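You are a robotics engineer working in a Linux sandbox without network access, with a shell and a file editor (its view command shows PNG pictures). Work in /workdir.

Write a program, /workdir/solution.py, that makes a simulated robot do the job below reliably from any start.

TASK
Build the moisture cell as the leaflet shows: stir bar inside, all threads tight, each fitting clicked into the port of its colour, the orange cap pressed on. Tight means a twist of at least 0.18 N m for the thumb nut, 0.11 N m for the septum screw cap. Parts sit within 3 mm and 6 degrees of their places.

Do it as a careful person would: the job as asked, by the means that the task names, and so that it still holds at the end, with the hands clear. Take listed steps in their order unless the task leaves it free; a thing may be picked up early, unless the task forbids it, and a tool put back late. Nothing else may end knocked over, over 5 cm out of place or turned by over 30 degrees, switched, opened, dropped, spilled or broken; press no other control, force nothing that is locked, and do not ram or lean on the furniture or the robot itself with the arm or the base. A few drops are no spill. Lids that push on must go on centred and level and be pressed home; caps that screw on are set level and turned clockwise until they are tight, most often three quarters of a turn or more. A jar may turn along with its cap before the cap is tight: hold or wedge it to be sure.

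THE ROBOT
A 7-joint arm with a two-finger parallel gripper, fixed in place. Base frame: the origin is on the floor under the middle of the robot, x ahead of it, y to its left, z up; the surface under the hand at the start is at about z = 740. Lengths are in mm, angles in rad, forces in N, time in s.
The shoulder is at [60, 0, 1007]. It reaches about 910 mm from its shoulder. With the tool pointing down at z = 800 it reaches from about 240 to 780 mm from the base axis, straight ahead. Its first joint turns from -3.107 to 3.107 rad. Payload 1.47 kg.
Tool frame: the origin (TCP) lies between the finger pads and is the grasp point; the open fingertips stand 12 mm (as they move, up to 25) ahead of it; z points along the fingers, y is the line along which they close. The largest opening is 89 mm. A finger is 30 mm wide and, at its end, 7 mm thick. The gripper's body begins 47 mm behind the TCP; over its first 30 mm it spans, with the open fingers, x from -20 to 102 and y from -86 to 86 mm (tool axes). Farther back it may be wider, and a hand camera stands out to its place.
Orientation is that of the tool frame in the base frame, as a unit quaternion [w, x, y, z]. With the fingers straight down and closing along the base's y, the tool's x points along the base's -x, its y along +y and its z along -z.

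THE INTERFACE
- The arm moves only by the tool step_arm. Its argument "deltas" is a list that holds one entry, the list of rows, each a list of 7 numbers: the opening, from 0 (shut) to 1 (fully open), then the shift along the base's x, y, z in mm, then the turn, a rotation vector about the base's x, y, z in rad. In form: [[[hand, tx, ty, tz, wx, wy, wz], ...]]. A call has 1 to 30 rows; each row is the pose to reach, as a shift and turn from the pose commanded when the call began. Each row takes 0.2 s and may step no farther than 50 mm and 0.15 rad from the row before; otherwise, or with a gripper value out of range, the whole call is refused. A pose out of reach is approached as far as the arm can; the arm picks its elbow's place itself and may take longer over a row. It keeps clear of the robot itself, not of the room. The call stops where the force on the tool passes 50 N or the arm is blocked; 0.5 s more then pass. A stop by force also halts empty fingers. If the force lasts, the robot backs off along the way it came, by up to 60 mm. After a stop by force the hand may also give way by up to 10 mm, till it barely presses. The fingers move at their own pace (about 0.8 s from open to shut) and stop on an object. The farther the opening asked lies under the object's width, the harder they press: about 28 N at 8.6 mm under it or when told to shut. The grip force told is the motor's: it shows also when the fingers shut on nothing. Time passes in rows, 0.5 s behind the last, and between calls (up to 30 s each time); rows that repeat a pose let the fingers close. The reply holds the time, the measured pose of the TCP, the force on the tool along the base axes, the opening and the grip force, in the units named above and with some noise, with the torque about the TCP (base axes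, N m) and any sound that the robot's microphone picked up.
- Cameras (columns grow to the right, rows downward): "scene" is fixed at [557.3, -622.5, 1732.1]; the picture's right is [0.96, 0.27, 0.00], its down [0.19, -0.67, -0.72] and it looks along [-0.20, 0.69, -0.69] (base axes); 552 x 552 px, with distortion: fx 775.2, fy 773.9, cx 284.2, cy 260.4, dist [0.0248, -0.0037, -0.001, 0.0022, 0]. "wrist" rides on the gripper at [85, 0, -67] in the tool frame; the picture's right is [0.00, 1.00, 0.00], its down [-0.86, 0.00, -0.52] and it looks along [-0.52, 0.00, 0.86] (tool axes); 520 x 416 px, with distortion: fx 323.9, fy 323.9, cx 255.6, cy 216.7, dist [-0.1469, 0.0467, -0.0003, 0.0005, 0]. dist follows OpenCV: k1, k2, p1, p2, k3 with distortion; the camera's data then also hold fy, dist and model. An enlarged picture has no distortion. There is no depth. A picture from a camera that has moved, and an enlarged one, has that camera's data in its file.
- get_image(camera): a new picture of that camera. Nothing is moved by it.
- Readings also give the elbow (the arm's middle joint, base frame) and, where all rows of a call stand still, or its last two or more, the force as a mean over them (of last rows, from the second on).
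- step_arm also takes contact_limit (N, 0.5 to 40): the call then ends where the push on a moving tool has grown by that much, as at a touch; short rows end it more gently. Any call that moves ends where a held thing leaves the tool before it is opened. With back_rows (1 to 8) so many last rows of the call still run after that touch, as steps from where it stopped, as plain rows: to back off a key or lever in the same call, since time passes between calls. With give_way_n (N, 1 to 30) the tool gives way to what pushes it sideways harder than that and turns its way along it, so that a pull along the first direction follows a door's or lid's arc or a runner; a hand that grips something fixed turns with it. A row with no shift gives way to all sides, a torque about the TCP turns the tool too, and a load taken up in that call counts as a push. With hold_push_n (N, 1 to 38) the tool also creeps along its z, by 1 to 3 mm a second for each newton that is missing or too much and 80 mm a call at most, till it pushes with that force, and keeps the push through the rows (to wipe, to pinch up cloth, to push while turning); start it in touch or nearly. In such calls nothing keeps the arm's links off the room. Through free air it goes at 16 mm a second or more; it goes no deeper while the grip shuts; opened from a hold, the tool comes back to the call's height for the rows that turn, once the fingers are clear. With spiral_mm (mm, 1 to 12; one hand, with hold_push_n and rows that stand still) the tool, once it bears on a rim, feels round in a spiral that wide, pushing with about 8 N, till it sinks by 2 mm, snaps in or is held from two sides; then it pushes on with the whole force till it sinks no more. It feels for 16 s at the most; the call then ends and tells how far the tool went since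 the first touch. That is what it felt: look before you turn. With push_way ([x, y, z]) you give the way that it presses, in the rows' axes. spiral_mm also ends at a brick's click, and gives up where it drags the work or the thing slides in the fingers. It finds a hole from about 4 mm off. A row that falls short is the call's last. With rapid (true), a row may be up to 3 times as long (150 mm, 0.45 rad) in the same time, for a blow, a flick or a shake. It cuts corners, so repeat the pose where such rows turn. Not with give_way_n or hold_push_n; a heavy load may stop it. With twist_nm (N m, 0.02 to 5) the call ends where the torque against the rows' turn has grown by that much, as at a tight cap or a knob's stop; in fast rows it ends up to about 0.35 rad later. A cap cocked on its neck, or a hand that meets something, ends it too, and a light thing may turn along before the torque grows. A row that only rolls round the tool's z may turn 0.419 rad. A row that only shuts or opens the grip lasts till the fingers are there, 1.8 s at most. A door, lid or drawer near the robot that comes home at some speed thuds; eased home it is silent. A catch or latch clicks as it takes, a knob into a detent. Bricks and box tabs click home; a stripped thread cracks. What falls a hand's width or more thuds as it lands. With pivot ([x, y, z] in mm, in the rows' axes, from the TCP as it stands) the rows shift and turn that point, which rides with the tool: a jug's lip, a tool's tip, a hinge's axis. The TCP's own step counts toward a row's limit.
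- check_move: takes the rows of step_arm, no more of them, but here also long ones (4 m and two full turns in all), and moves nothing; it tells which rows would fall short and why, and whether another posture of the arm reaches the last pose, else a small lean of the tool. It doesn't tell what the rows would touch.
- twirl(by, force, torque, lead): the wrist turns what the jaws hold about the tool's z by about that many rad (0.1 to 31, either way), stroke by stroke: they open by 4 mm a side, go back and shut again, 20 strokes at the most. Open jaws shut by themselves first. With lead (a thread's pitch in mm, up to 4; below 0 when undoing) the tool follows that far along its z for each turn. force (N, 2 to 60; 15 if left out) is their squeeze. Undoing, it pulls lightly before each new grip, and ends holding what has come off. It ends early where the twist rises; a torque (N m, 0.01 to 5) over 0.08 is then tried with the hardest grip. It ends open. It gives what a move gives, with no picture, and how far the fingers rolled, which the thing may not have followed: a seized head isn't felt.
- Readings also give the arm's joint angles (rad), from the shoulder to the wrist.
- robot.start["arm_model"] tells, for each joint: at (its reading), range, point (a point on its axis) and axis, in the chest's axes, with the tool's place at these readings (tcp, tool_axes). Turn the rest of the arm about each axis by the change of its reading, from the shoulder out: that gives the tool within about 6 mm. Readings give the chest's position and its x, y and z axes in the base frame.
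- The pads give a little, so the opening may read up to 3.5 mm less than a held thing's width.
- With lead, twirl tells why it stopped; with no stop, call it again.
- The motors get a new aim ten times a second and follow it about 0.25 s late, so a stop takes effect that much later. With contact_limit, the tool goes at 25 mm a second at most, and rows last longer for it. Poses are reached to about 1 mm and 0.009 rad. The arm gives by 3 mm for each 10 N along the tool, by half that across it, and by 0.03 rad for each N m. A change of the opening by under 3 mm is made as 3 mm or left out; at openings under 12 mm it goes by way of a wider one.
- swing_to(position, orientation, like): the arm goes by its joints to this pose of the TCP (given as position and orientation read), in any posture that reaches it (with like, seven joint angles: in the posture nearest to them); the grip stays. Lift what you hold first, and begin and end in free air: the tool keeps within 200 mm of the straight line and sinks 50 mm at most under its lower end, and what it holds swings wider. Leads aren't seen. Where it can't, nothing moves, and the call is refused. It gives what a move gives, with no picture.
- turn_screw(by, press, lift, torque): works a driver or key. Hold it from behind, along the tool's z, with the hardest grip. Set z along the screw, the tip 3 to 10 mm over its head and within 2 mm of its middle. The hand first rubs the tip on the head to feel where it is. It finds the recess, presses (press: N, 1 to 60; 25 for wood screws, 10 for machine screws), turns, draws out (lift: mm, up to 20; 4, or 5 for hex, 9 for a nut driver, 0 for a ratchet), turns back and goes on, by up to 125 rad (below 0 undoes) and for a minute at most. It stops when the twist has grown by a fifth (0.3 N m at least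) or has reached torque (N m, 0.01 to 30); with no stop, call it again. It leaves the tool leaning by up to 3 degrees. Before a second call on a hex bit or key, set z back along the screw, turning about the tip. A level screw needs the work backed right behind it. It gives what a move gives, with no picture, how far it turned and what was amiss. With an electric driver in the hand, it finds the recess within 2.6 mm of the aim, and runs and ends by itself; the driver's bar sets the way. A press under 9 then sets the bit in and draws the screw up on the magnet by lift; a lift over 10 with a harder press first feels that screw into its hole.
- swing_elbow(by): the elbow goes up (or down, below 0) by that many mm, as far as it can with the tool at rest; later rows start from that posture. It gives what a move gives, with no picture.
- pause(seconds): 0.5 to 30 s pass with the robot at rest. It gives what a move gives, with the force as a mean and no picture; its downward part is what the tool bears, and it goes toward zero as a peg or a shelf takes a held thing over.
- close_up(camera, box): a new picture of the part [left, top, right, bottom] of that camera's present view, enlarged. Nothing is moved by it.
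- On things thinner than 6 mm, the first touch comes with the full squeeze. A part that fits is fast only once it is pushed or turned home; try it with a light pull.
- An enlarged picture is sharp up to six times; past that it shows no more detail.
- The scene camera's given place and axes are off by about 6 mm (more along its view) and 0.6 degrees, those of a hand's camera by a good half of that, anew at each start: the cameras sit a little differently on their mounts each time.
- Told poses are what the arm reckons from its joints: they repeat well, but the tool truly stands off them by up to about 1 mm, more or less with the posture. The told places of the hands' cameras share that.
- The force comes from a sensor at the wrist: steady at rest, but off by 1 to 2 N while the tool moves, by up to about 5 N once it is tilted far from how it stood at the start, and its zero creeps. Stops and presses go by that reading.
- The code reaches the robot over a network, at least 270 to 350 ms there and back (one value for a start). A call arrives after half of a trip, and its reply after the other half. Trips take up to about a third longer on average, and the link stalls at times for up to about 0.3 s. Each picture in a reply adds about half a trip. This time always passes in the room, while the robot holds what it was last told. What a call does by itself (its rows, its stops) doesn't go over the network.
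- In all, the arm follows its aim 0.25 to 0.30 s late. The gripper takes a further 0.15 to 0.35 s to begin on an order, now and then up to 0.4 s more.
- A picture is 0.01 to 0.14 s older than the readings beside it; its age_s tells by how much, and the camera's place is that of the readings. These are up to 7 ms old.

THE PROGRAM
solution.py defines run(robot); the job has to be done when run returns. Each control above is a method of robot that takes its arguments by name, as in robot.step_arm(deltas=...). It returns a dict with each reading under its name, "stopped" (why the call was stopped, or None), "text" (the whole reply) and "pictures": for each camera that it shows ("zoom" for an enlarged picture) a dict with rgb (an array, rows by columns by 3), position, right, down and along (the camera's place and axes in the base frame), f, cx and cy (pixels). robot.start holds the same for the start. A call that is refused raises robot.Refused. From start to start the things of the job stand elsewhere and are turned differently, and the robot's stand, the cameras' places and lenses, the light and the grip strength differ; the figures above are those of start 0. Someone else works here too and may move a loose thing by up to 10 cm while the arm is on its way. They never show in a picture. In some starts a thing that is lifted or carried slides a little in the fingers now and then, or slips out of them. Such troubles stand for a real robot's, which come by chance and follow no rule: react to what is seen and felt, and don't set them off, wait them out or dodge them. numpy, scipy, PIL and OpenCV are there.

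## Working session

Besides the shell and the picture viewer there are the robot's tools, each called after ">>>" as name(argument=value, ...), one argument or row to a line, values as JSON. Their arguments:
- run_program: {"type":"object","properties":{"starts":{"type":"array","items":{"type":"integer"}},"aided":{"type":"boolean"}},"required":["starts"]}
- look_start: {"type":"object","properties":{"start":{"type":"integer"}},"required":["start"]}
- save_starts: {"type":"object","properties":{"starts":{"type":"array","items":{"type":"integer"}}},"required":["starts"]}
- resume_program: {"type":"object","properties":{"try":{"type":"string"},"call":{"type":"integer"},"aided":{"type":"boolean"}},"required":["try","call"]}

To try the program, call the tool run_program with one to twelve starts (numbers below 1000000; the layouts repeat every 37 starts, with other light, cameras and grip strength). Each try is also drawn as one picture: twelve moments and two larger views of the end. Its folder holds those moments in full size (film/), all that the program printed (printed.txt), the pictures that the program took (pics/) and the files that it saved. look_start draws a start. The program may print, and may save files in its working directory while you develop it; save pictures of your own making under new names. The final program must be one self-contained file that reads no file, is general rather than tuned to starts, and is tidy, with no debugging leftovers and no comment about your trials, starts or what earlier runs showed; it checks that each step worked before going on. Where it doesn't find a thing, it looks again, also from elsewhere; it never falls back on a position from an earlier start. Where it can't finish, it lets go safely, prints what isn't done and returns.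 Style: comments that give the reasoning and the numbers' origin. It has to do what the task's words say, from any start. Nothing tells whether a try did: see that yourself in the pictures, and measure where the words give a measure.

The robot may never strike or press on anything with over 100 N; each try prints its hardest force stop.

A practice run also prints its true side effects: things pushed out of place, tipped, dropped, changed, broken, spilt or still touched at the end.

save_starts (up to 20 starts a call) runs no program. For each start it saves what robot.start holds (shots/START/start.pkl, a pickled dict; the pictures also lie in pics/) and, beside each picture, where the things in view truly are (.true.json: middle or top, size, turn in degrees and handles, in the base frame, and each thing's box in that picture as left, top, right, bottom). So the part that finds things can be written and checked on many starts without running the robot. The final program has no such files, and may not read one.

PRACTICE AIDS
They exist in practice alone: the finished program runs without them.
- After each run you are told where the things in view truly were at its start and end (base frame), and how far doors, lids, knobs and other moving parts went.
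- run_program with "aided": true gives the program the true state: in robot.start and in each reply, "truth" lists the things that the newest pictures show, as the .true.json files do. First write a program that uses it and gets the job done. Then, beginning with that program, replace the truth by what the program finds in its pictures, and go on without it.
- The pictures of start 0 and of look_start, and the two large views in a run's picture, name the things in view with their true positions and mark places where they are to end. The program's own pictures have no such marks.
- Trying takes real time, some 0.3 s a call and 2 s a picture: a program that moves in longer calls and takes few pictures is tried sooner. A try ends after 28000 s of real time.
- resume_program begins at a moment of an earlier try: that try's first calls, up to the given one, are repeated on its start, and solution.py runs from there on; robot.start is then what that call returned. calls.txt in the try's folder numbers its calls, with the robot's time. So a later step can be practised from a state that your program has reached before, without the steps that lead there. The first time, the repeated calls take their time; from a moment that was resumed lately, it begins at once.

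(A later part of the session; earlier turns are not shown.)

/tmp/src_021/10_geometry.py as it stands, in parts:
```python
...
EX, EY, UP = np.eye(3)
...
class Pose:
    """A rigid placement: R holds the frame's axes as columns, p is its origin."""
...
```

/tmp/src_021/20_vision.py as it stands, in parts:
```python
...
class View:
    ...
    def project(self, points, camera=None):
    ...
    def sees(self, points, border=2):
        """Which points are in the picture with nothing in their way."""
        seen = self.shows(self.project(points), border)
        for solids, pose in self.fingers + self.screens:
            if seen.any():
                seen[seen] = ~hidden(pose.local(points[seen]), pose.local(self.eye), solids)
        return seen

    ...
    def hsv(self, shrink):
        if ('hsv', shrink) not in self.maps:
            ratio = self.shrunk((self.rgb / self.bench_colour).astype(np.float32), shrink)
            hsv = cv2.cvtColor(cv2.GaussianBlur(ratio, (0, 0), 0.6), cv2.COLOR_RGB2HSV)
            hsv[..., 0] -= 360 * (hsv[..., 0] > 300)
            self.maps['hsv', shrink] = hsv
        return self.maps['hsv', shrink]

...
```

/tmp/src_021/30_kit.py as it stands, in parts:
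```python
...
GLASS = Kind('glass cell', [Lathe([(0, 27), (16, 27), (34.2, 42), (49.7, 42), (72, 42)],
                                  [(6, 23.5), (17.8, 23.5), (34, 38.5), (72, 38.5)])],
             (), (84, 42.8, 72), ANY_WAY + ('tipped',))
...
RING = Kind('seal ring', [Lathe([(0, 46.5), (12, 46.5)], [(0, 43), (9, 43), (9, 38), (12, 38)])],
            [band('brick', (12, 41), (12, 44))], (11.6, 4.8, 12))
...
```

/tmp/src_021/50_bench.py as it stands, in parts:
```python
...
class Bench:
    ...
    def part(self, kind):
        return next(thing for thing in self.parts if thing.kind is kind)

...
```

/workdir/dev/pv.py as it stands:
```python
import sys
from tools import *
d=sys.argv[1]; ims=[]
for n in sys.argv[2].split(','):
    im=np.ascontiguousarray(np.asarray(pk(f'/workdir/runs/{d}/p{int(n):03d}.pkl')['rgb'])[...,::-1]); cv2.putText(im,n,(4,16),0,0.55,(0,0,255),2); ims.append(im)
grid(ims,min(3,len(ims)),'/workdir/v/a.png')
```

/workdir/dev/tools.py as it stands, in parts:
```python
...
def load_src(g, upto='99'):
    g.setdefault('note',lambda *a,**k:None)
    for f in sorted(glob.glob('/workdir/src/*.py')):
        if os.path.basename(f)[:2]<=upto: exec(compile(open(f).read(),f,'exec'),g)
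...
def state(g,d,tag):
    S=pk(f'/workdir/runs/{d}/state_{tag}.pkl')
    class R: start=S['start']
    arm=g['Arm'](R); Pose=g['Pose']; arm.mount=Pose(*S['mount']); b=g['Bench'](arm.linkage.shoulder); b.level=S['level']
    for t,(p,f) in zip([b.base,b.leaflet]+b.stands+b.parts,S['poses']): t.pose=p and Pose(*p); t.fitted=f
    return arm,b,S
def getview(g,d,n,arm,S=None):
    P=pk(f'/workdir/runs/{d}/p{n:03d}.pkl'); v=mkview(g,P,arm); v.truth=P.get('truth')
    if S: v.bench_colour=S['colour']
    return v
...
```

>>> run_program(
  starts=[1,12,15,16,18,19,37,40,41,43,44,47],
  aided=true,
)

```text
start 1: the program ran to its end; ended at 1298 s after 523 calls; force stops 0; side effects: none; picture: runs/021_start1/film.png
truly, at the start (base frame, mm): glass cell middle [471.0, 603.0, 776.0], turned 167.0 degrees; cell stir bar middle [455.0, 495.0, 744.0], turned 11.0 degrees; seal ring middle [320.0, 621.0, 746.0], turned -80.0 degrees; cell lid middle [280.0, 267.0, 754.0], turned -109.0 degrees; septum middle [433.0, 328.0, 748.0], turned -79.0 degrees; sieve cartridge middle [572.0, -91.0, 769.0], turned 142.0 degrees; thumb nut middle [534.0, 255.0, 748.0], turned 134.0 degrees; thumb nut middle [225.0, 576.0, 748.0], turned 164.0 degrees; septum screw cap middle [530.0, 381.0, 750.0], turned 108.0 degrees; platinum electrode middle [448.0, -32.0, 798.0], turned -83.0 degrees; dosing tip middle [459.0, -132.0, 795.0], turned -83.0 degrees; drain tube middle [453.0, -82.0, 795.0], turned -83.0 degrees; port stopper middle [464.0, 103.0, 749.0], turned 53.0 degrees; drying tube middle [245.0, -173.0, 750.0], turned -127.0 degrees; drying tube cap middle [545.0, -24.0, 753.0], turned 21.0 degrees; moisture cell leaflet middle [727.0, 235.0,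 873.0], turned -99.0 degrees
truly, at the end (base frame, mm): glass cell middle [429.0, 200.0, 811.0], turned 155.0 degrees; cell lid middle [429.0, 201.0, 864.0], turned -90.0 degrees; septum middle [429.0, 201.0, 879.0], turned -109.0 degrees; thumb nut middle [448.0, 136.0, 868.0], turned -68.0 degrees; thumb nut middle [448.0, 264.0, 868.0], turned -28.0 degrees; septum screw cap middle [428.0, 201.0, 880.0], turned -79.0 degrees; platinum electrode middle [437.0, 228.0, 862.0], turned -105.0 degrees; dosing tip middle [437.0, 175.0, 859.0], turned 75.0 degrees; drain tube middle [406.0, 218.0, 859.0], turned -9.0 degrees; port stopper middle [406.0, 185.0, 877.0], turned 176.0 degrees; drying tube middle [456.0, 201.0, 885.0], turned -30.0 degrees; drying tube cap middle [456.0, 201.0, 922.0], turned -108.0 degrees; septum stand middle [343.0, 460.0, 747.0], turned -90.0 degrees; sieve stand middle [253.0, 10.0, 753.0], turned -90.0 degrees; moisture cell leaflet middle [727.0, 235.0, 873.0], turned -99.0 degrees; electrode holder stand middle [453.0, -82.0, 772.0], turned -83.0 degrees
Trying again: the arm stopped on its way (the held thing left the tool; the commanded pose is now the measured one).
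The moisture cell is built.

start 12: the program ran to its end; ended at 1364 s after 564 calls; force stops 0; side effects: none; picture: runs/021_start12/film.png
truly, at the start (base frame, mm): glass cell middle [197.0, 627.0, 776.0], turned 9.0 degrees; cell stir bar middle [368.0, 514.0, 744.0], turned -114.0 degrees; seal ring middle [519.0, 703.0, 746.0], turned 122.0 degrees; cell lid middle [396.0, 297.0, 754.0], turned -51.0 degrees; septum middle [517.0, 470.0, 748.0], turned 59.0 degrees; sieve cartridge middle [654.0, 288.0, 769.0], turned 141.0 degrees; thumb nut middle [254.0, 380.0, 748.0], turned -161.0 degrees; thumb nut middle [434.0, 162.0, 748.0], turned -32.0 degrees; septum screw cap middle [208.0, 428.0, 750.0], turned 147.0 degrees; platinum electrode middle [723.0, 331.0, 798.0], turned -49.0 degrees; dosing tip middle [789.0, 256.0, 795.0], turned -49.0 degrees; drain tube middle [756.0, 293.0, 795.0], turned -49.0 degrees; port stopper middle [552.0, 226.0, 748.0], turned -136.0 degrees; drying tube middle [771.0, 68.0, 750.0], turned -81.0 degrees; drying tube cap middle [657.0, -26.0, 753.0], turned 103.0 degrees; septum stand middle [271.0, 497.0, 747.0], turned -45.0 degrees
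truly, at the end (base frame, mm): glass cell middle [515.0, 373.0, 811.0], turned -95.0 degrees; seal ring middle [515.0, 373.0, 844.0], turned 38.0 degrees; cell lid middle [515.0, 373.0, 864.0], turned -45.0 degrees; septum middle [515.0, 374.0, 879.0], turned 78.0 degrees; thumb nut middle [574.0, 342.0, 868.0], turned -39.0 degrees; thumb nut middle [484.0, 433.0, 868.0], turned 141.0 degrees; septum screw cap middle [515.0, 373.0, 880.0], turned -140.0 degrees; platinum electrode middle [502.0, 398.0, 862.0], turned -115.0 degrees; dosing tip middle [540.0, 361.0, 859.0], turned 56.0 degrees; drain tube middle [487.0, 369.0, 859.0], turned -37.0 degrees; port stopper middle [510.0, 346.0, 877.0], turned 96.0 degrees; drying tube middle [535.0, 393.0, 885.0], turned 136.0 degrees; drying tube cap middle [535.0, 393.0, 922.0], turned 154.0 degrees; sieve stand middle [523.0, 134.0, 753.0], turned -52.0 degrees; septum stand middle [271.0, 497.0, 747.0], turned -45.0 degrees; electrode holder stand middle [755.0, 293.0, 772.0], turned -49.0 degrees
Trying again: the arm stopped on its way (the held thing left the tool; the commanded pose is now the measured one).
Trying again: the arm stopped on its way (the held thing left the tool; the commanded pose is now the measured one).
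The moisture cell is built.

start 15: the program ran to its end; ended at 1215 s after 486 calls; force stops 0; side effects: none; picture: runs/021_start15/film.png
truly, at the start (base frame, mm): glass cell middle [342.0, 596.0, 776.0], turned -71.0 degrees; cell stir bar middle [286.0, 503.0, 744.0], turned 146.0 degrees; seal ring middle [201.0, 697.0, 746.0], turned -30.0 degrees; cell lid middle [328.0, 265.0, 754.0], turned 48.0 degrees; septum middle [317.0, 453.0, 748.0], turned 136.0 degrees; sieve cartridge middle [434.0, 212.0, 769.0], turned -27.0 degrees; thumb nut middle [521.0, 238.0, 748.0], turned -44.0 degrees; thumb nut middle [83.0, 542.0, 748.0], turned 103.0 degrees; septum screw cap middle [242.0, 306.0, 750.0], turned -105.0 degrees; platinum electrode middle [618.0, 250.0, 798.0], turned -44.0 degrees; dosing tip middle [689.0, 181.0, 795.0], turned -44.0 degrees; drain tube middle [654.0, 216.0, 795.0], turned -44.0 degrees; port stopper middle [686.0, 58.0, 748.0], turned -70.0 degrees; drying tube middle [654.0, 137.0, 750.0], turned 101.0 degrees; drying tube cap middle [600.0, 1.0, 753.0], turned 164.0 degrees; sieve stand middle [455.0, 115.0, 753.0], turned -45.0 degrees
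truly, at the end (base frame, mm): glass cell middle [445.0, 374.0, 811.0], turned -116.0 degrees; cell stir bar middle [444.0, 367.0, 783.0], turned 85.0 degrees; cell lid middle [445.0, 373.0, 864.0], turned -45.0 degrees; thumb nut middle [413.0, 433.0, 868.0], turned 68.0 degrees; thumb nut middle [503.0, 342.0, 868.0], turned 20.0 degrees; septum screw cap middle [445.0, 373.0, 880.0], turned -112.0 degrees; platinum electrode middle [432.0, 397.0, 862.0], turned -75.0 degrees; dosing tip middle [470.0, 360.0, 859.0], turned 99.0 degrees; drain tube middle [417.0, 368.0, 859.0], turned 12.0 degrees; port stopper middle [440.0, 345.0, 877.0], turned -101.0 degrees; drying tube middle [464.0, 392.0, 885.0], turned -55.0 degrees; drying tube cap middle [464.0, 392.0, 922.0], turned -153.0 degrees; sieve stand middle [455.0, 115.0, 753.0], turned -45.0 degrees; septum stand middle [200.0, 497.0, 747.0], turned -45.0 degrees; electrode holder stand middle [653.0, 215.0, 772.0], turned -44.0 degrees; moisture cell leaflet middle [574.0, 661.0, 873.0], turned -40.0 degrees
Trying again: the arm stopped on its way (the held thing left the tool; the commanded pose is now the measured one).
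Trying again: the arm stopped on its way (the held thing left the tool; the commanded pose is now the measured one).
The moisture cell is built.

start 16: the program ran to its end; ended at 464 s after 260 calls; force stops 0; side effects: none; picture: runs/021_start16/film.png
truly, at the start (base frame, mm): glass cell middle [176.0, 798.0, 776.0], turned 55.0 degrees; cell stir bar middle [47.0, 551.0, 744.0], turned -55.0 degrees; seal ring middle [87.0, 700.0, 746.0], turned -15.0 degrees; cell lid middle [273.0, 390.0, 754.0], turned 139.0 degrees; septum middle [371.0, 557.0, 748.0], turned 98.0 degrees; sieve cartridge middle [410.0, 153.0, 748.0], turned -59.0 degrees; thumb nut middle [380.0, 249.0, 748.0], turned -28.0 degrees; thumb nut middle [306.0, 729.0, 748.0], turned 143.0 degrees; septum screw cap middle [301.0, 526.0, 750.0], turned -40.0 degrees; platinum electrode middle [639.0, 365.0, 798.0], turned -42.0 degrees; dosing tip middle [713.0, 298.0, 795.0], turned -42.0 degrees; drain tube middle [676.0, 332.0, 795.0], turned -42.0 degrees; port stopper middle [544.0, 344.0, 748.0], turned 160.0 degrees; drying tube middle [609.0, 469.0, 750.0], turned 70.0 degrees; drying tube cap middle [467.0, 306.0, 753.0], turned -54.0 degrees; septum stand middle [200.0, 568.0, 747.0], turned -45.0 degrees
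truly, at the end (base frame, mm): 
Trying again: the seal ring is not at its place.
Trying again: the seal ring was not found.
Trying again: the fingers did not close on the seal ring.
Trying again: the fingers did not close on the seal ring.
Trying again: the fingers did not close on the seal ring.
Trying again: the fingers did not close on the seal ring.
Stopped: the fingers did not close on the seal ring. Not done: seal ring, lid, thumb nut, thumb nut, septum, septum screw cap, drying tube, sieve cartridge, orange cap, dosing tip, electrode, port stopper, drain tube.

start 18: the program ran to its end; ended at 1272 s after 500 calls; force stops 0; side effects: none; picture: runs/021_start18/film.png
truly, at the start (base frame, mm): glass cell middle [515.0, 130.0, 776.0], turned 61.0 degrees; cell stir bar middle [532.0, 279.0, 744.0], turned 177.0 degrees; seal ring middle [363.0, 282.0, 746.0], turned -96.0 degrees; cell lid middle [308.0, -110.0, 754.0], turned 114.0 degrees; septum middle [383.0, 12.0, 748.0], turned 27.0 degrees; sieve cartridge middle [286.0, -257.0, 748.0], turned -7.0 degrees; thumb nut middle [594.0, -26.0, 748.0], turned 89.0 degrees; thumb nut middle [563.0, 38.0, 748.0], turned -124.0 degrees; septum screw cap middle [613.0, 151.0, 750.0], turned 22.0 degrees; platinum electrode middle [490.0, -319.0, 798.0], turned -86.0 degrees; dosing tip middle [497.0, -419.0, 795.0], turned -86.0 degrees; drain tube middle [494.0, -369.0, 795.0], turned -86.0 degrees; port stopper middle [580.0, -453.0, 748.0], turned 173.0 degrees; drying tube middle [563.0, -287.0, 750.0], turned -75.0 degrees; drying tube cap middle [424.0, -550.0, 753.0], turned 62.0 degrees; moisture cell leaflet middle [765.0, -114.0, 873.0], turned -98.0 degrees
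truly, at the end (base frame, mm): glass cell middle [479.0, -150.0, 811.0], turned 52.0 degrees; cell lid middle [478.0, -150.0, 864.0], turned -90.0 degrees; septum middle [478.0, -150.0, 879.0], turned 140.0 degrees; thumb nut middle [498.0, -86.0, 868.0], turned 60.0 degrees; thumb nut middle [498.0, -214.0, 868.0], turned -149.0 degrees; septum screw cap middle [478.0, -150.0, 880.0], turned -18.0 degrees; platinum electrode middle [487.0, -123.0, 862.0], turned 5.0 degrees; dosing tip middle [487.0, -177.0, 859.0], turned -168.0 degrees; drain tube middle [456.0, -134.0, 859.0], turned 101.0 degrees; port stopper middle [456.0, -166.0, 877.0], turned -146.0 degrees; drying tube middle [506.0, -150.0, 885.0], turned 57.0 degrees; drying tube cap middle [506.0, -150.0, 922.0], turned 109.0 degrees; electrode holder stand middle [494.0, -369.0, 772.0], turned -86.0 degrees; moisture cell leaflet middle [765.0, -114.0, 873.0], turned -98.0 degrees; sieve stand middle [286.0, -324.0, 753.0], turned -96.0 degrees; septum stand middle [393.0, 110.0, 747.0], turned -90.0 degrees
Trying again: the fingers did not close on the drying tube.
The moisture cell is built.

start 19: the program ran to its end; ended at 1126 s after 463 calls; force stops 0; side effects: none; picture: runs/021_start19/film.png
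truly, at the start (base frame, mm): glass cell middle [353.0, 487.0, 776.0], turned -41.0 degrees; cell stir bar middle [292.0, 536.0, 744.0], turned -104.0 degrees; seal ring middle [201.0, 621.0, 746.0], turned 9.0 degrees; cell lid middle [369.0, 231.0, 754.0], turned 66.0 degrees; septum middle [516.0, 437.0, 748.0], turned -5.0 degrees; sieve cartridge middle [635.0, 412.0, 769.0], turned 9.0 degrees; thumb nut middle [501.0, 532.0, 748.0], turned 75.0 degrees; thumb nut middle [287.0, 337.0, 748.0], turned -133.0 degrees; septum screw cap middle [139.0, 528.0, 750.0], turned 169.0 degrees; platinum electrode middle [667.0, 289.0, 798.0], turned -57.0 degrees; dosing tip middle [721.0, 205.0, 795.0], turned -57.0 degrees; drain tube middle [694.0, 247.0, 795.0], turned -57.0 degrees; port stopper middle [761.0, 48.0, 748.0], turned -145.0 degrees; drying tube middle [619.0, 199.0, 750.0], turned -130.0 degrees; drying tube cap middle [689.0, -2.0, 753.0], turned 102.0 degrees; sieve stand middle [490.0, 80.0, 753.0], turned -45.0 degrees
truly, at the end (base frame, mm): glass cell middle [480.0, 338.0, 811.0], turned -49.0 degrees; cell stir bar middle [480.0, 338.0, 783.0], turned -137.0 degrees; cell lid middle [480.0, 339.0, 864.0], turned -45.0 degrees; septum middle [480.0, 339.0, 879.0], turned -2.0 degrees; thumb nut middle [448.0, 397.0, 868.0], turned -33.0 degrees; thumb nut middle [539.0, 307.0, 868.0], turned -151.0 degrees; septum screw cap middle [480.0, 339.0, 880.0], turned 162.0 degrees; platinum electrode middle [467.0, 364.0, 862.0], turned -155.0 degrees; dosing tip middle [505.0, 326.0, 859.0], turned 32.0 degrees; drain tube middle [452.0, 334.0, 859.0], turned -149.0 degrees; port stopper middle [475.0, 311.0, 877.0], turned -75.0 degrees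; drying tube middle [499.0, 359.0, 885.0], turned -180.0 degrees; drying tube cap middle [499.0, 359.0, 922.0], turned -174.0 degrees; electrode holder stand middle [693.0, 246.0, 772.0], turned -57.0 degrees; septum stand middle [235.0, 462.0, 747.0], turned -45.0 degrees; sieve stand middle [490.0, 80.0, 753.0], turned -45.0 degrees
Trying again: the fingers did not close on the septum screw cap.
The moisture cell is built.

start 37: the program ran to its end; ended at 1296 s after 561 calls; force stops 0; side effects: none; picture: runs/021_start37/film.png
truly, at the start (base frame, mm): glass cell middle [275.0, 526.0, 776.0], turned 127.0 degrees; cell stir bar middle [179.0, 551.0, 744.0], turned -128.0 degrees; seal ring middle [132.0, 706.0, 746.0], turned -159.0 degrees; cell lid middle [218.0, 284.0, 754.0], turned -63.0 degrees; septum middle [116.0, 377.0, 748.0], turned -105.0 degrees; sieve cartridge middle [505.0, 352.0, 769.0], turned -48.0 degrees; thumb nut middle [340.0, 176.0, 748.0], turned 20.0 degrees; thumb nut middle [244.0, 425.0, 748.0], turned -157.0 degrees; septum screw cap middle [36.0, 594.0, 750.0], turned 139.0 degrees; platinum electrode middle [589.0, 323.0, 798.0], turned -58.0 degrees; dosing tip middle [642.0, 238.0, 795.0], turned -58.0 degrees; drain tube middle [615.0, 280.0, 795.0], turned -58.0 degrees; port stopper middle [358.0, 251.0, 748.0], turned -73.0 degrees; drying tube middle [493.0, -2.0, 750.0], turned 42.0 degrees; drying tube cap middle [419.0, 204.0, 753.0], turned 132.0 degrees; septum stand middle [129.0, 497.0, 747.0], turned -45.0 degrees
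truly, at the end (base frame, mm): glass cell middle [374.0, 374.0, 811.0], turned 68.0 degrees; cell stir bar middle [377.0, 381.0, 783.0], turned -124.0 degrees; seal ring middle [374.0, 374.0, 844.0], turned 62.0 degrees; cell lid middle [374.0, 374.0, 864.0], turned -45.0 degrees; septum middle [374.0, 375.0, 879.0], turned 35.0 degrees; thumb nut middle [433.0, 342.0, 868.0], turned -31.0 degrees; thumb nut middle [342.0, 433.0, 868.0], turned 51.0 degrees; septum screw cap middle [374.0, 374.0, 880.0], turned 171.0 degrees; platinum electrode middle [361.0, 399.0, 862.0], turned -74.0 degrees; dosing tip middle [399.0, 362.0, 859.0], turned 108.0 degrees; drain tube middle [346.0, 370.0, 859.0], turned 25.0 degrees; port stopper middle [370.0, 347.0, 877.0], turned -56.0 degrees; drying tube middle [393.0, 394.0, 885.0], turned 92.0 degrees; drying tube cap middle [394.0, 394.0, 922.0], turned -35.0 degrees; moisture cell leaflet middle [523.0, 618.0, 873.0], turned -49.0 degrees; septum stand middle [129.0, 497.0, 747.0], turned -45.0 degrees
Trying again: the arm stopped on its way (the held thing left the tool; the commanded pose is now the measured one).
Trying again: the fingers did not close on the glass cell.
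Trying again: the drying tube is not at its place.
The moisture cell is built.

start 40: the program ran to its end; ended at 1257 s after 516 calls; force stops 0; side effects: none; picture: runs/021_start40/film.png
truly, at the start (base frame, mm): glass cell middle [367.0, 584.0, 776.0], turned 74.0 degrees; cell stir bar middle [117.0, 608.0, 744.0], turned -8.0 degrees; seal ring middle [295.0, 695.0, 746.0], turned -58.0 degrees; cell lid middle [348.0, 309.0, 754.0], turned -37.0 degrees; septum middle [136.0, 535.0, 748.0], turned 105.0 degrees; sieve cartridge middle [607.0, 84.0, 769.0], turned -128.0 degrees; thumb nut middle [230.0, 418.0, 748.0], turned 23.0 degrees; thumb nut middle [180.0, 780.0, 748.0], turned -96.0 degrees; septum screw cap middle [108.0, 460.0, 750.0], turned -111.0 degrees; platinum electrode middle [644.0, 334.0, 798.0], turned -55.0 degrees; dosing tip middle [701.0, 251.0, 795.0], turned -55.0 degrees; drain tube middle [673.0, 293.0, 795.0], turned -55.0 degrees; port stopper middle [445.0, 198.0, 748.0], turned 146.0 degrees; drying tube middle [506.0, 247.0, 750.0], turned 16.0 degrees; drying tube cap middle [743.0, 131.0, 753.0], turned 14.0 degrees; septum stand middle [235.0, 532.0, 747.0], turned -45.0 degrees
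truly, at the end (base frame, mm): glass cell middle [480.0, 409.0, 811.0], turned 44.0 degrees; seal ring middle [480.0, 409.0, 844.0], turned -90.0 degrees; cell lid middle [480.0, 409.0, 864.0], turned -45.0 degrees; thumb nut middle [539.0, 378.0, 868.0], turned 164.0 degrees; thumb nut middle [448.0, 468.0, 868.0], turned -137.0 degrees; septum screw cap middle [480.0, 409.0, 880.0], turned 7.0 degrees; platinum electrode middle [467.0, 434.0, 862.0], turned -30.0 degrees; dosing tip middle [505.0, 397.0, 859.0], turned 53.0 degrees; drain tube middle [452.0, 405.0, 859.0], turned 56.0 degrees; port stopper middle [476.0, 382.0, 878.0], turned -75.0 degrees; drying tube middle [500.0, 429.0, 885.0], turned -45.0 degrees; drying tube cap middle [500.0, 429.0, 922.0], turned -60.0 degrees; electrode holder stand middle [672.0, 292.0, 772.0], turned -55.0 degrees; septum stand middle [235.0, 532.0, 747.0], turned -45.0 degrees; sieve stand middle [490.0, 151.0, 753.0], turned -45.0 degrees; moisture cell leaflet middle [723.0, 605.0, 873.0], turned -52.0 degrees
Trying again: the port stopper does not go in.
The moisture cell is built.

start 41: the program ran to its end; ended at 1046 s after 422 calls; force stops 0; side effects: none; picture: runs/021_start41/film.png
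truly, at the start (base frame, mm): glass cell middle [390.0, 544.0, 776.0], turned 160.0 degrees; cell stir bar middle [373.0, 423.0, 744.0], turned 40.0 degrees; seal ring middle [155.0, 633.0, 746.0], turned 76.0 degrees; cell lid middle [384.0, 209.0, 754.0], turned 111.0 degrees; septum middle [172.0, 413.0, 748.0], turned -64.0 degrees; sieve cartridge middle [698.0, -23.0, 769.0], turned -7.0 degrees; thumb nut middle [209.0, 354.0, 748.0], turned -41.0 degrees; thumb nut middle [-1.0, 482.0, 748.0], turned -49.0 degrees; septum screw cap middle [269.0, 368.0, 750.0], turned -61.0 degrees; platinum electrode middle [673.0, 202.0, 798.0], turned -27.0 degrees; dosing tip middle [762.0, 156.0, 795.0], turned -27.0 degrees; drain tube middle [718.0, 179.0, 795.0], turned -27.0 degrees; port stopper middle [715.0, 40.0, 748.0], turned -118.0 degrees; drying tube middle [658.0, 300.0, 750.0], turned 173.0 degrees; drying tube cap middle [573.0, 0.0, 753.0], turned 46.0 degrees; sieve stand middle [490.0, 80.0, 753.0], turned -45.0 degrees
truly, at the end (base frame, mm): glass cell middle [480.0, 339.0, 811.0], turned 158.0 degrees; cell stir bar middle [484.0, 351.0, 783.0], turned 21.0 degrees; seal ring middle [481.0, 339.0, 844.0], turned 34.0 degrees; cell lid middle [479.0, 337.0, 864.0], turned -45.0 degrees; thumb nut middle [539.0, 307.0, 868.0], turned -111.0 degrees; thumb nut middle [448.0, 397.0, 868.0], turned -73.0 degrees; septum screw cap middle [479.0, 337.0, 880.0], turned -66.0 degrees; platinum electrode middle [466.0, 362.0, 862.0], turned -152.0 degrees; dosing tip middle [504.0, 325.0, 859.0], turned 45.0 degrees; drain tube middle [452.0, 333.0, 859.0], turned 37.0 degrees; port stopper middle [475.0, 310.0, 877.0], turned -76.0 degrees; drying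 tube middle [499.0, 357.0, 885.0], turned 136.0 degrees; drying tube cap middle [499.0, 357.0, 922.0], turned 119.0 degrees; moisture cell leaflet middle [632.0, 571.0, 873.0], turned -48.0 degrees; sieve stand middle [490.0, 80.0, 753.0], turned -45.0 degrees; septum stand middle [235.0, 462.0, 747.0], turned -45.0 degrees
The moisture cell is built.

start 43: the program ran to its end; ended at 1374 s after 565 calls; force stops 1, the hardest at 50 N; side effects: none; picture: runs/021_start43/film.png
truly, at the start (base frame, mm): glass cell middle [380.0, 608.0, 776.0], turned 32.0 degrees; cell stir bar middle [166.0, 687.0, 744.0], turned -110.0 degrees; seal ring middle [62.0, 629.0, 746.0], turned 151.0 degrees; cell lid middle [308.0, 383.0, 754.0], turned -64.0 degrees; septum middle [234.0, 783.0, 748.0], turned 146.0 degrees; sieve cartridge middle [587.0, 106.0, 769.0], turned -149.0 degrees; thumb nut middle [323.0, 721.0, 748.0], turned -18.0 degrees; thumb nut middle [248.0, 717.0, 748.0], turned -163.0 degrees; septum screw cap middle [311.0, 537.0, 750.0], turned 103.0 degrees; platinum electrode middle [609.0, 297.0, 798.0], turned -41.0 degrees; dosing tip middle [684.0, 231.0, 795.0], turned -41.0 degrees; drain tube middle [647.0, 264.0, 795.0], turned -41.0 degrees; port stopper middle [658.0, 372.0, 748.0], turned 108.0 degrees; drying tube middle [379.0, 281.0, 750.0], turned 44.0 degrees; drying tube cap middle [425.0, 280.0, 753.0], turned 9.0 degrees; septum stand middle [200.0, 568.0, 747.0], turned -45.0 degrees
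truly, at the end (base frame, mm): glass cell middle [444.0, 445.0, 811.0], turned -149.0 degrees; cell lid middle [445.0, 445.0, 864.0], turned -45.0 degrees; thumb nut middle [413.0, 503.0, 868.0], turned -54.0 degrees; thumb nut middle [503.0, 413.0, 868.0], turned 144.0 degrees; septum screw cap middle [445.0, 445.0, 880.0], turned 68.0 degrees; platinum electrode middle [432.0, 470.0, 862.0], turned -103.0 degrees; dosing tip middle [470.0, 432.0, 859.0], turned 97.0 degrees; drain tube middle [417.0, 440.0, 859.0], turned -11.0 degrees; port stopper middle [440.0, 417.0, 877.0], turned -83.0 degrees; drying tube middle [465.0, 465.0, 885.0], turned -102.0 degrees; drying tube cap middle [465.0, 465.0, 922.0], turned -162.0 degrees; moisture cell leaflet middle [653.0, 596.0, 873.0], turned -40.0 degrees; sieve stand middle [455.0, 186.0, 753.0], turned -45.0 degrees; septum stand middle [200.0, 568.0, 747.0], turned -45.0 degrees; electrode holder stand middle [646.0, 264.0, 772.0], turned -41.0 degrees; stopper stand middle [585.0, 204.0, 754.0], turned -45.0 degrees
Trying again: the arm stopped on its way (the held thing left the tool; the commanded pose is now the measured one).
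The moisture cell is built.

start 44: the program ran to its end; ended at 1225 s after 497 calls; force stops 0; side effects: none; picture: runs/021_start44/film.png
truly, at the start (base frame, mm): glass cell middle [421.0, 471.0, 776.0], turned 151.0 degrees; cell stir bar middle [242.0, 313.0, 744.0], turned 57.0 degrees; seal ring middle [163.0, 581.0, 746.0], turned 139.0 degrees; cell lid middle [331.0, 275.0, 754.0], turned 51.0 degrees; septum middle [338.0, 672.0, 748.0], turned 155.0 degrees; sieve cartridge middle [759.0, 18.0, 769.0], turned 132.0 degrees; thumb nut middle [200.0, 362.0, 748.0], turned -136.0 degrees; thumb nut middle [351.0, 619.0, 748.0], turned 121.0 degrees; septum screw cap middle [458.0, 229.0, 750.0], turned 110.0 degrees; platinum electrode middle [694.0, 172.0, 798.0], turned -45.0 degrees; dosing tip middle [764.0, 101.0, 795.0], turned -45.0 degrees; drain tube middle [729.0, 137.0, 795.0], turned -45.0 degrees; port stopper middle [583.0, 125.0, 748.0], turned -66.0 degrees; drying tube middle [830.0, 177.0, 750.0], turned 104.0 degrees; drying tube cap middle [477.0, 138.0, 753.0], turned 131.0 degrees; septum stand middle [271.0, 426.0, 747.0], turned -45.0 degrees
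truly, at the end (base frame, mm): glass cell middle [515.0, 303.0, 811.0], turned 110.0 degrees; cell lid middle [516.0, 302.0, 864.0], turned -45.0 degrees; septum middle [515.0, 302.0, 879.0], turned 117.0 degrees; thumb nut middle [574.0, 272.0, 868.0], turned 171.0 degrees; thumb nut middle [484.0, 362.0, 868.0], turned 8.0 degrees; septum screw cap middle [516.0, 302.0, 880.0], turned -124.0 degrees; platinum electrode middle [503.0, 327.0, 862.0], turned -94.0 degrees; dosing tip middle [541.0, 289.0, 859.0], turned 35.0 degrees; drain tube middle [488.0, 298.0, 859.0], turned -89.0 degrees; port stopper middle [511.0, 274.0, 877.0], turned -106.0 degrees; drying tube middle [535.0, 322.0, 885.0], turned -59.0 degrees; drying tube cap middle [535.0, 322.0, 922.0], turned 141.0 degrees; moisture cell leaflet middle [685.0, 486.0, 873.0], turned -45.0 degrees; sieve stand middle [525.0, 45.0, 753.0], turned -45.0 degrees; septum stand middle [271.0, 426.0, 747.0], turned -45.0 degrees; stopper stand middle [656.0, 84.0, 754.0], turned -50.0 degrees
The moisture cell is built.

start 47: the program ran to its end; ended at 1090 s after 418 calls; force stops 0; side effects: none; picture: runs/021_start47/film.png
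truly, at the start (base frame, mm): glass cell middle [400.0, 443.0, 776.0], turned 44.0 degrees; cell stir bar middle [107.0, 481.0, 744.0], turned 88.0 degrees; seal ring middle [337.0, 583.0, 746.0], turned -37.0 degrees; cell lid middle [379.0, 179.0, 754.0], turned -50.0 degrees; septum middle [341.0, 374.0, 748.0], turned 150.0 degrees; sieve cartridge middle [739.0, -95.0, 769.0], turned -118.0 degrees; thumb nut middle [148.0, 353.0, 748.0], turned -100.0 degrees; thumb nut middle [209.0, 317.0, 748.0], turned 111.0 degrees; septum screw cap middle [10.0, 457.0, 750.0], turned -172.0 degrees; platinum electrode middle [686.0, 109.0, 798.0], turned -53.0 degrees; dosing tip middle [747.0, 29.0, 795.0], turned -53.0 degrees; drain tube middle [717.0, 69.0, 795.0], turned -53.0 degrees; port stopper middle [637.0, -71.0, 748.0], turned -16.0 degrees; drying tube middle [656.0, 242.0, 750.0], turned 78.0 degrees; drying tube cap middle [589.0, 190.0, 753.0], turned -122.0 degrees; sieve stand middle [490.0, 9.0, 753.0], turned -45.0 degrees
truly, at the end (base frame, mm): glass cell middle [480.0, 268.0, 811.0], turned -4.0 degrees; cell stir bar middle [473.0, 275.0, 783.0], turned 40.0 degrees; cell lid middle [479.0, 268.0, 864.0], turned -45.0 degrees; thumb nut middle [539.0, 236.0, 868.0], turned -155.0 degrees; thumb nut middle [448.0, 327.0, 868.0], turned 99.0 degrees; septum screw cap middle [479.0, 268.0, 880.0], turned 68.0 degrees; platinum electrode middle [467.0, 293.0, 862.0], turned 163.0 degrees; dosing tip middle [504.0, 255.0, 859.0], turned 31.0 degrees; drain tube middle [452.0, 263.0, 859.0], turned -88.0 degrees; port stopper middle [476.0, 240.0, 878.0], turned -105.0 degrees; drying tube middle [499.0, 288.0, 885.0], turned -39.0 degrees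; drying tube cap middle [499.0, 288.0, 922.0], turned -92.0 degrees; sieve stand middle [490.0, 9.0, 753.0], turned -45.0 degrees; septum stand middle [235.0, 391.0, 747.0], turned -45.0 degrees; moisture cell leaflet middle [673.0, 510.0, 873.0], turned -48.0 degrees; stopper stand middle [621.0, 27.0, 754.0], turned -45.0 degrees
The moisture cell is built.
```

```bash
cd /workdir; awk '/DONE stir bar/{f=1} f' runs/021_start16/log.txt | cut -c1-230 | sed -n '1,75p'
```

```text
# DONE stir bar
# plan seal ring (np.float64(2.8), np.float64(3.839621346733364e-09), array([ 0.,  0., -1.]), array([ 0. , 40.7,  6.8]))
75 step_arm (2, array([0.29, 0.  , 0.  , 0.  , 0.  , 0.  , 0.  ]), {}) t 154.7 p [415.8, 471.3, 926.8] F [-0.14, 0.04, 0.23] T [0.0, -0.02, 0.01] w 25.5 0.0 2.3s
76 swing_to {} t 158.7 p [50.6, 678.8, 886.3] F [0.0, 0.0, 0.0] T [-0.01, -0.01, 0.0] w 25.5 0.0 q [1.566, 0.843, 0.035, 1.035, -0.031, 1.265, -0.489] dq 0.04 4.7s
77 swing_to {} t 159.9 p [50.8, 678.7, 816.9] F [-0.3, 0.0, -0.4] T [0.0, -0.05, -0.02] w 25.5 0.1 q [1.59, 0.901, -0.009, 1.136, 0.003, 1.107, -0.504] dq 0.01 2.3s
78 close_up None
# inspect seal ring [0.48 0.11 0.  ] 0.83 0.66
79 step_arm (2, array([  0.29,   0.57,   0.48, -30.24,   0.  ,   0.  ,   0.  ]), {}) t 161.7 p [51.2, 679.5, 786.9] F [0.2, 0.2, 0.4] T [-0.03, 0.01, 0.0] w 25.5 0.1 2.0s
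80 step_arm (4, array([  0.29,  -0.  ,  -0.  , -15.24,   0.  ,   0.  ,   0.  ]), {'contact_limit': 4.0}) t 163.3 p [51.2, 679.3, 771.0] F [0.2, 0.1, 0.2] T [-0.03, 0.01, 0.01] w 25.5 0.1 2.5s
81 step_arm (2, array([0., 0., 0., 0., 0., 0., 0.]), {}) t 165.2 p [51.2, 679.3, 771.2] F [0.17, 0.09, 0.22] T [-0.03, 0.0, 0.02] w 10.8 28.0 4.9s
82 close_up None
# in hand [ 0.56  0.3  -0.09] [ 0.  0. -0.] 0.82
83 step_arm (1, array([ 0.,  0.,  0., 30.,  0.,  0.,  0.]), {}) t 167.1 p [51.5, 680.3, 802.2] F [0.2, 0.2, 0.3] T [-0.04, 0.02, 0.0] w 10.8 27.6 4.5s
84 swing_to {} t 170.2 p [414.1, 417.0, 993.2] F [0.1, 0.2, -0.2] T [-0.03, 0.01, 0.0] w 10.8 28.2 q [0.878, 0.244, -0.012, 1.66, 0.005, 1.237, -1.499] dq 0.01 10.4s
85 swing_to {} t 172.2 p [414.7, 415.3, 923.8] F [0.0, 0.2, 0.0] T [-0.05, -0.01, 0.0] w 10.8 28.0 q [0.864, 0.29, -0.002, 1.799, 0.003, 1.051, -1.499] dq 0.01 5.1s
86 step_arm (2, array([  0.  ,   0.16,  -0.02, -30.6 ,  -0.  ,  -0.  ,  -0.  ]), {}) t 173.4 p [415.3, 415.7, 893.3] F [0.3, 0.1, 0.2] T [-0.04, 0.03, -0.01] w 10.8 28.5 2.8s
87 close_up None
# in hand [-0.69  0.22 -1.11] [0.01 0.02 0.  ] 0.37
# sight glass cell [-0.26 -0.1  -0.04] 0.61
88 step_arm (1, array([  0.  ,  -0.7 ,  -0.52, -12.1 ,   0.  ,   0.  ,  -0.  ]), {}) t 175.3 p [414.0, 415.1, 881.2] F [-0.1, 0.3, 0.2] T [-0.06, -0.02, 0.0] w 10.8 27.5 3.2s
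89 step_arm (1, array([0.  , 0.3 , 0.07, 0.03, 0.  , 0.  , 0.  ]), {}) t 176.3 p [414.9, 415.1, 880.8] F [0.2, 0.1, 0.1] T [-0.04, 0.03, 0.0] w 10.8 27.7 2.0s
90 step_arm (6, array([  0.  ,  -0.  ,  -0.  , -13.55,   0.  ,   0.  ,   0.  ]), {'contact_limit': 4.0}) t 178.5 p [414.7, 415.4, 871.2] F [0.5, 0.5, 0.6] T [-0.04, 0.01, -0.01] w 10.8 28.0 stopped in row 6: the force on the tool 
# touch 1.95 [ 0.3   0.4   0.5   0.   -0.02 -0.01]
91 step_arm (2, array([ 0.  , -1.18, -1.36, -5.26, -0.01,  0.01, -0.  ]), {}) t 179.7 p [414.1, 414.7, 870.9] F [-0.3, -0.3, 6.8] T [-0.05, -0.03, 0.0] w 10.8 28.0 3.5s
# pushed 0.65 [-0.5  -0.4   6.7  -0.01 -0.06  0.  ] False
92 step_arm (2, array([ 0.  ,  1.07,  1.4 ,  5.54,  0.01, -0.01,  0.  ]), {}) t 181.0 p [414.3, 414.7, 871.1] F [0.5, 0.3, 0.4] T [-0.02, 0.0, 0.0] w 10.8 27.5 4.7s
93 step_arm (2, array([0.24, 0.  , 0.  , 0.  , 0.  , 0.  , 0.  ]), {}) t 182.6 p [414.3, 414.7, 871.0] F [-0.04, -0.12, 0.1] T [-0.03, 0.02, 0.0] w 21.6 0.1 4.7s
94 step_arm (5, array([ 0.24,  0.  ,  0.  , 12.  ,  0.  ,  0.  ,  0.  ]), {}) t 184.4 p [414.9, 414.8, 883.5] F [0.0, 0.0, -0.2] T [-0.02, -0.01, 0.0] w 21.6 0.1 4.0s
95 step_arm (1, array([ 0.24,  0.  ,  0.  , 30.  ,  0.  ,  0.  ,  0.  ]), {}) t 185.5 p [414.3, 414.6, 912.9] F [-0.3, 0.5, -0.4] T [-0.1, -0.06, 0.0] w 21.6 0.0 1.8s
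96 close_up None
# sight glass cell [-0.58 -0.52 -0.08] 0.47
# on cell seal ring [-0.07  0.37  0.19] [0.01 0.01 0.   0.01 0.01]
97 swing_to {} t 189.1 p [438.6, 412.9, 932.4] F [-0.2, 0.1, -0.4] T [-0.01, -0.04, 0.0] w 21.6 0.1 q [0.824, 0.321, -0.024, 1.731, 0.091, 1.08, 0.103] dq 0.03 10.5s
98 swing_to {} t 191.9 p [462.9, 410.1, 953.6] F [0.0, 0.3, -0.6] T [-0.05, 0.0, 0.01] w 21.6 0.1 q [0.74, 0.339, 0.003, 1.656, 0.161, 1.121, 1.724] dq 0.01 7.3s
99 close_up None
# sight glass cell [ 0.38 -0.04  0.  ] 0.67
# on cell seal ring [ 0.34 -0.2   0.72] [0.02 0.01 0.01 0.01 0.01]
100 swing_to {} t 196.3 p [444.0, 483.5, 952.3] F [0.0, 0.4, -0.4] T [-0.06, 0.0, -0.01] w 21.6 0.0 q [0.925, 0.656, 0.014, 1.141, -0.099, 1.466, -0.618] dq 0.01 9.4s
101 close_up None
# sight glass cell [ 0.54  1.37 -0.07] 0.57
# on cell seal ring [-0.21  0.11 -0.54] [0.02 0.01 0.01 0.01 0.01]
# TROUBLE the seal ring is not at its place
102 close_up None
# sight glass cell [ 0.5   1.39 -0.08] 0.6
# on cell seal ring [0.08 0.15 0.26] [0.02 0.01 0.01 0.01 0.01]
103 swing_to {} t 201.5 p [462.6, 410.2, 953.8] F [0.0, 0.5, -0.2] T [-0.08, -0.02, 0.01] w 21.6 0.1 q [0.77, 0.332, -0.031, 1.665, 0.175, 1.114, 1.712] dq 0.03 8.8s
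104 close_up None
# sight glass cell [0.38 0.27 0.02] 0.65
# on cell seal ring [ 0.37 -0.09  0.79] [0.02 0.01 0.01 0.01 0.01]
105 swing_to {} t 205.1 p [435.5, 437.3, 951.7] F [0.2, 0.2, -0.4] T [-0.02, 0.01, -0.01] w 21.6 0.1 q [0.846, 0.358, 0.019, 1.623, -0.01, 1.147, 0.08] dq 0.03 7.4s
106 swing_to {} t 208.0 p [410.5, 464.4, 953.1] F [0.0, -0.1, -0.3] T [0.0, -0.03, 0.0] w 21.6 0.1 q [0.934, 0.379, 0.056, 1.595, -0.187, 1.166, -1.56] dq 0.06 8.0s
107 close_up None
# sight glass cell [ 0.32  0.43 -0.02] 0.63
# on cell seal ring [-0.23 -0.16  0.47] [0.02 0.01 0.02 0.02 0.01]
108 step_arm (2, array([1., 0., 0., 0., 0., 0., 0.]), {}) t 210.6 p [410.4, 464.3, 952.9] F [0.06, 0.09, -0.44] T [-0.03, -0.01, -0.01] w 88.8 0.1 6.3s
109 swing_to {} t 213.5 p [418.3, 414.0, 1013.3] F [-0.1, 0.2, -0.3] T [-0.02, -0.04, -0.03] w 88.8 0.1 q [0.897, -0.094, -0.04, 2.231, 0.002, 0.466, -0.003] dq 0.04 7.1s
110 get_image None
# find seal ring 0.15
111 step_arm (2, array([1., 0., 0., 0., 0., 0., 0.]), {}) t 215.4 p [418.2, 414.7, 1013.5] F [-0.28, -0.01, -0.42] T [0.02, -0.05, -0.02] w 88.8 0.1 4.3s
112 swing_to {} t 217.5 p [492.8, 444.2, 951.9] F [0.0, -0.1, -0.1] T [0.02, -0.02, 0.0] w 88.8 0.1 q [0.82, 0.473, 0.003, 1.468, -0.08, 1.133, 0.857] dq 0.00 6.1s
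113 close_up None
114 swing_to {} t 220.8 p [443.7, 493.4, 952.5] F [0.0, 0.2, -0.4] T [-0.04, -0.01, -0.01] w 88.8 0.1 q [0.857, 0.485, 0.04, 1.45, 0.051, 1.133, -0.702] dq 0.04 9.2s
115 close_up None
116 swing_to {} t 224.1 p [393.4, 444.3, 952.4] F [0.1, -0.1, -0.4] T [-0.01, 0.0, -0.01] w 88.8 0.0 q [0.887, 0.349, 0.01, 1.621, 0.079, 1.236, -2.274] dq 0.01 10.6s
117 close_up None
# fallen seal ring 0.05 (array([526.11, 429.1 , 839.02]), array([ 0.6 , -0.36,  0.71]))
118 step_arm (2, array([1., 0., 0., 0., 0., 0., 0.]), {}) t 227.8 p [393.6, 444.5, 952.4] F [0.15, 0.04, -0.43] T [-0.03, 0.02, -0.01] w 88.8 0.0 8.3s
119 swing_to {} t 230.8 p [252.2, 556.2, 1008.4] F [0.2, 0.0, -0.4] T [0.0, 0.01, -0.01] w 88.8 0.1 q [1.323, 0.286, -0.021, 1.599, -0.201, 1.145, -0.585] dq 0.03 9.5s
120 swing_to {} t 233.7 p [55.0, 621.8, 1083.7] F [0.0, 0.0, -0.4] T [0.02, -0.02, -0.01] w 88.8 0.0 q [1.714, 0.227, 0.0, 1.573, -0.497, 1.054, 1.114] dq 0.00 9.6s
121 get_image None
122 step_arm (2, array([1., 0., 0., 0., 0., 0., 0.]), {}) t 235.3 p [55.4, 621.7, 1083.7] F [0.04, -0.11, -0.34] T [0.04, 0.01, 0.0] w 88.8 0.1 3.6s
123 swing_to {} t 237.1 p [196.7, 479.7, 1083.4] F [0.0, 0.4, -0.3] T [-0.04, -0.01, -0.04] w 88.8 0.0 q [1.442, -0.264, -0.037, 2.157, -0.426, 0.838, 0.836] dq 0.04 6.0s
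124 get_image None
125 step_arm (2, array([1., 0., 0., 0., 0., 0., 0.]), {}) t 238.8 p [196.6, 480.1, 1083.9] F [-0.09, 0.06, -0.32] T [0.0, -0.02, -0.02] w 88.8 0.0 3.9s
126 swing_to {} t 240.6 p [337.9, 338.7, 1083.5] F [0.2, -0.3, 0.0] T [0.03, 0.04, 0.01] w 88.8 0.1 q [0.881, -0.531, 0.019, 2.407, -0.072, 0.731, 0.159] dq 0.02 5.9s
```

```bash
cd /workdir/dev; python pv.py 021_start16 78,96,99,101,110,115; cat > t54.py <<'EOF'
from tools import *
load_src(globals())
d='021_start16'; arm,b,S=state(globals(),d,'02'); print(S['colour'])
goal=b.part(GLASS).pose*Pose(UP*63)
for n,pose in ((78,b.part(RING).pose),(96,goal),(99,goal),(101,goal),(110,goal)):
    v=getview(globals(),d,n,arm,S); px=v.project(pose(RING.skin[1])); ok=v.sees(pose(RING.skin[1])); u=np.round(px[ok]).astype(int)
    print(n,np.median(v.rgb[u[:,1],u[:,0]],0),np.percentile(v.hsv(1)[u[:,1],u[:,0]],[20,50,80],axis=0).T.ravel())
EOF
python t54.py
```

```text
[100.42 105.78 101.47]
78 [141.   49.5  31. ] [8.22 8.94 9.34 0.77 0.78 0.78 1.35 1.41 1.44]
96 [86.5 84.  80. ] [ 10.9   57.27 138.43   0.01   0.04   0.16   0.77   0.86   1.2 ]
99 [89.5 96.  90. ] [  7.13  26.79 162.69   0.02   0.05   0.68   0.77   0.92   1.15]
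101 [98. 83. 78.] [  8.81  23.53 146.41   0.02   0.06   0.76   0.87   1.04   1.48]
110 [140.5 142.  130.5] [20.17 29.84 50.6   0.04  0.06  0.08  1.21  1.38  1.7 ]
```

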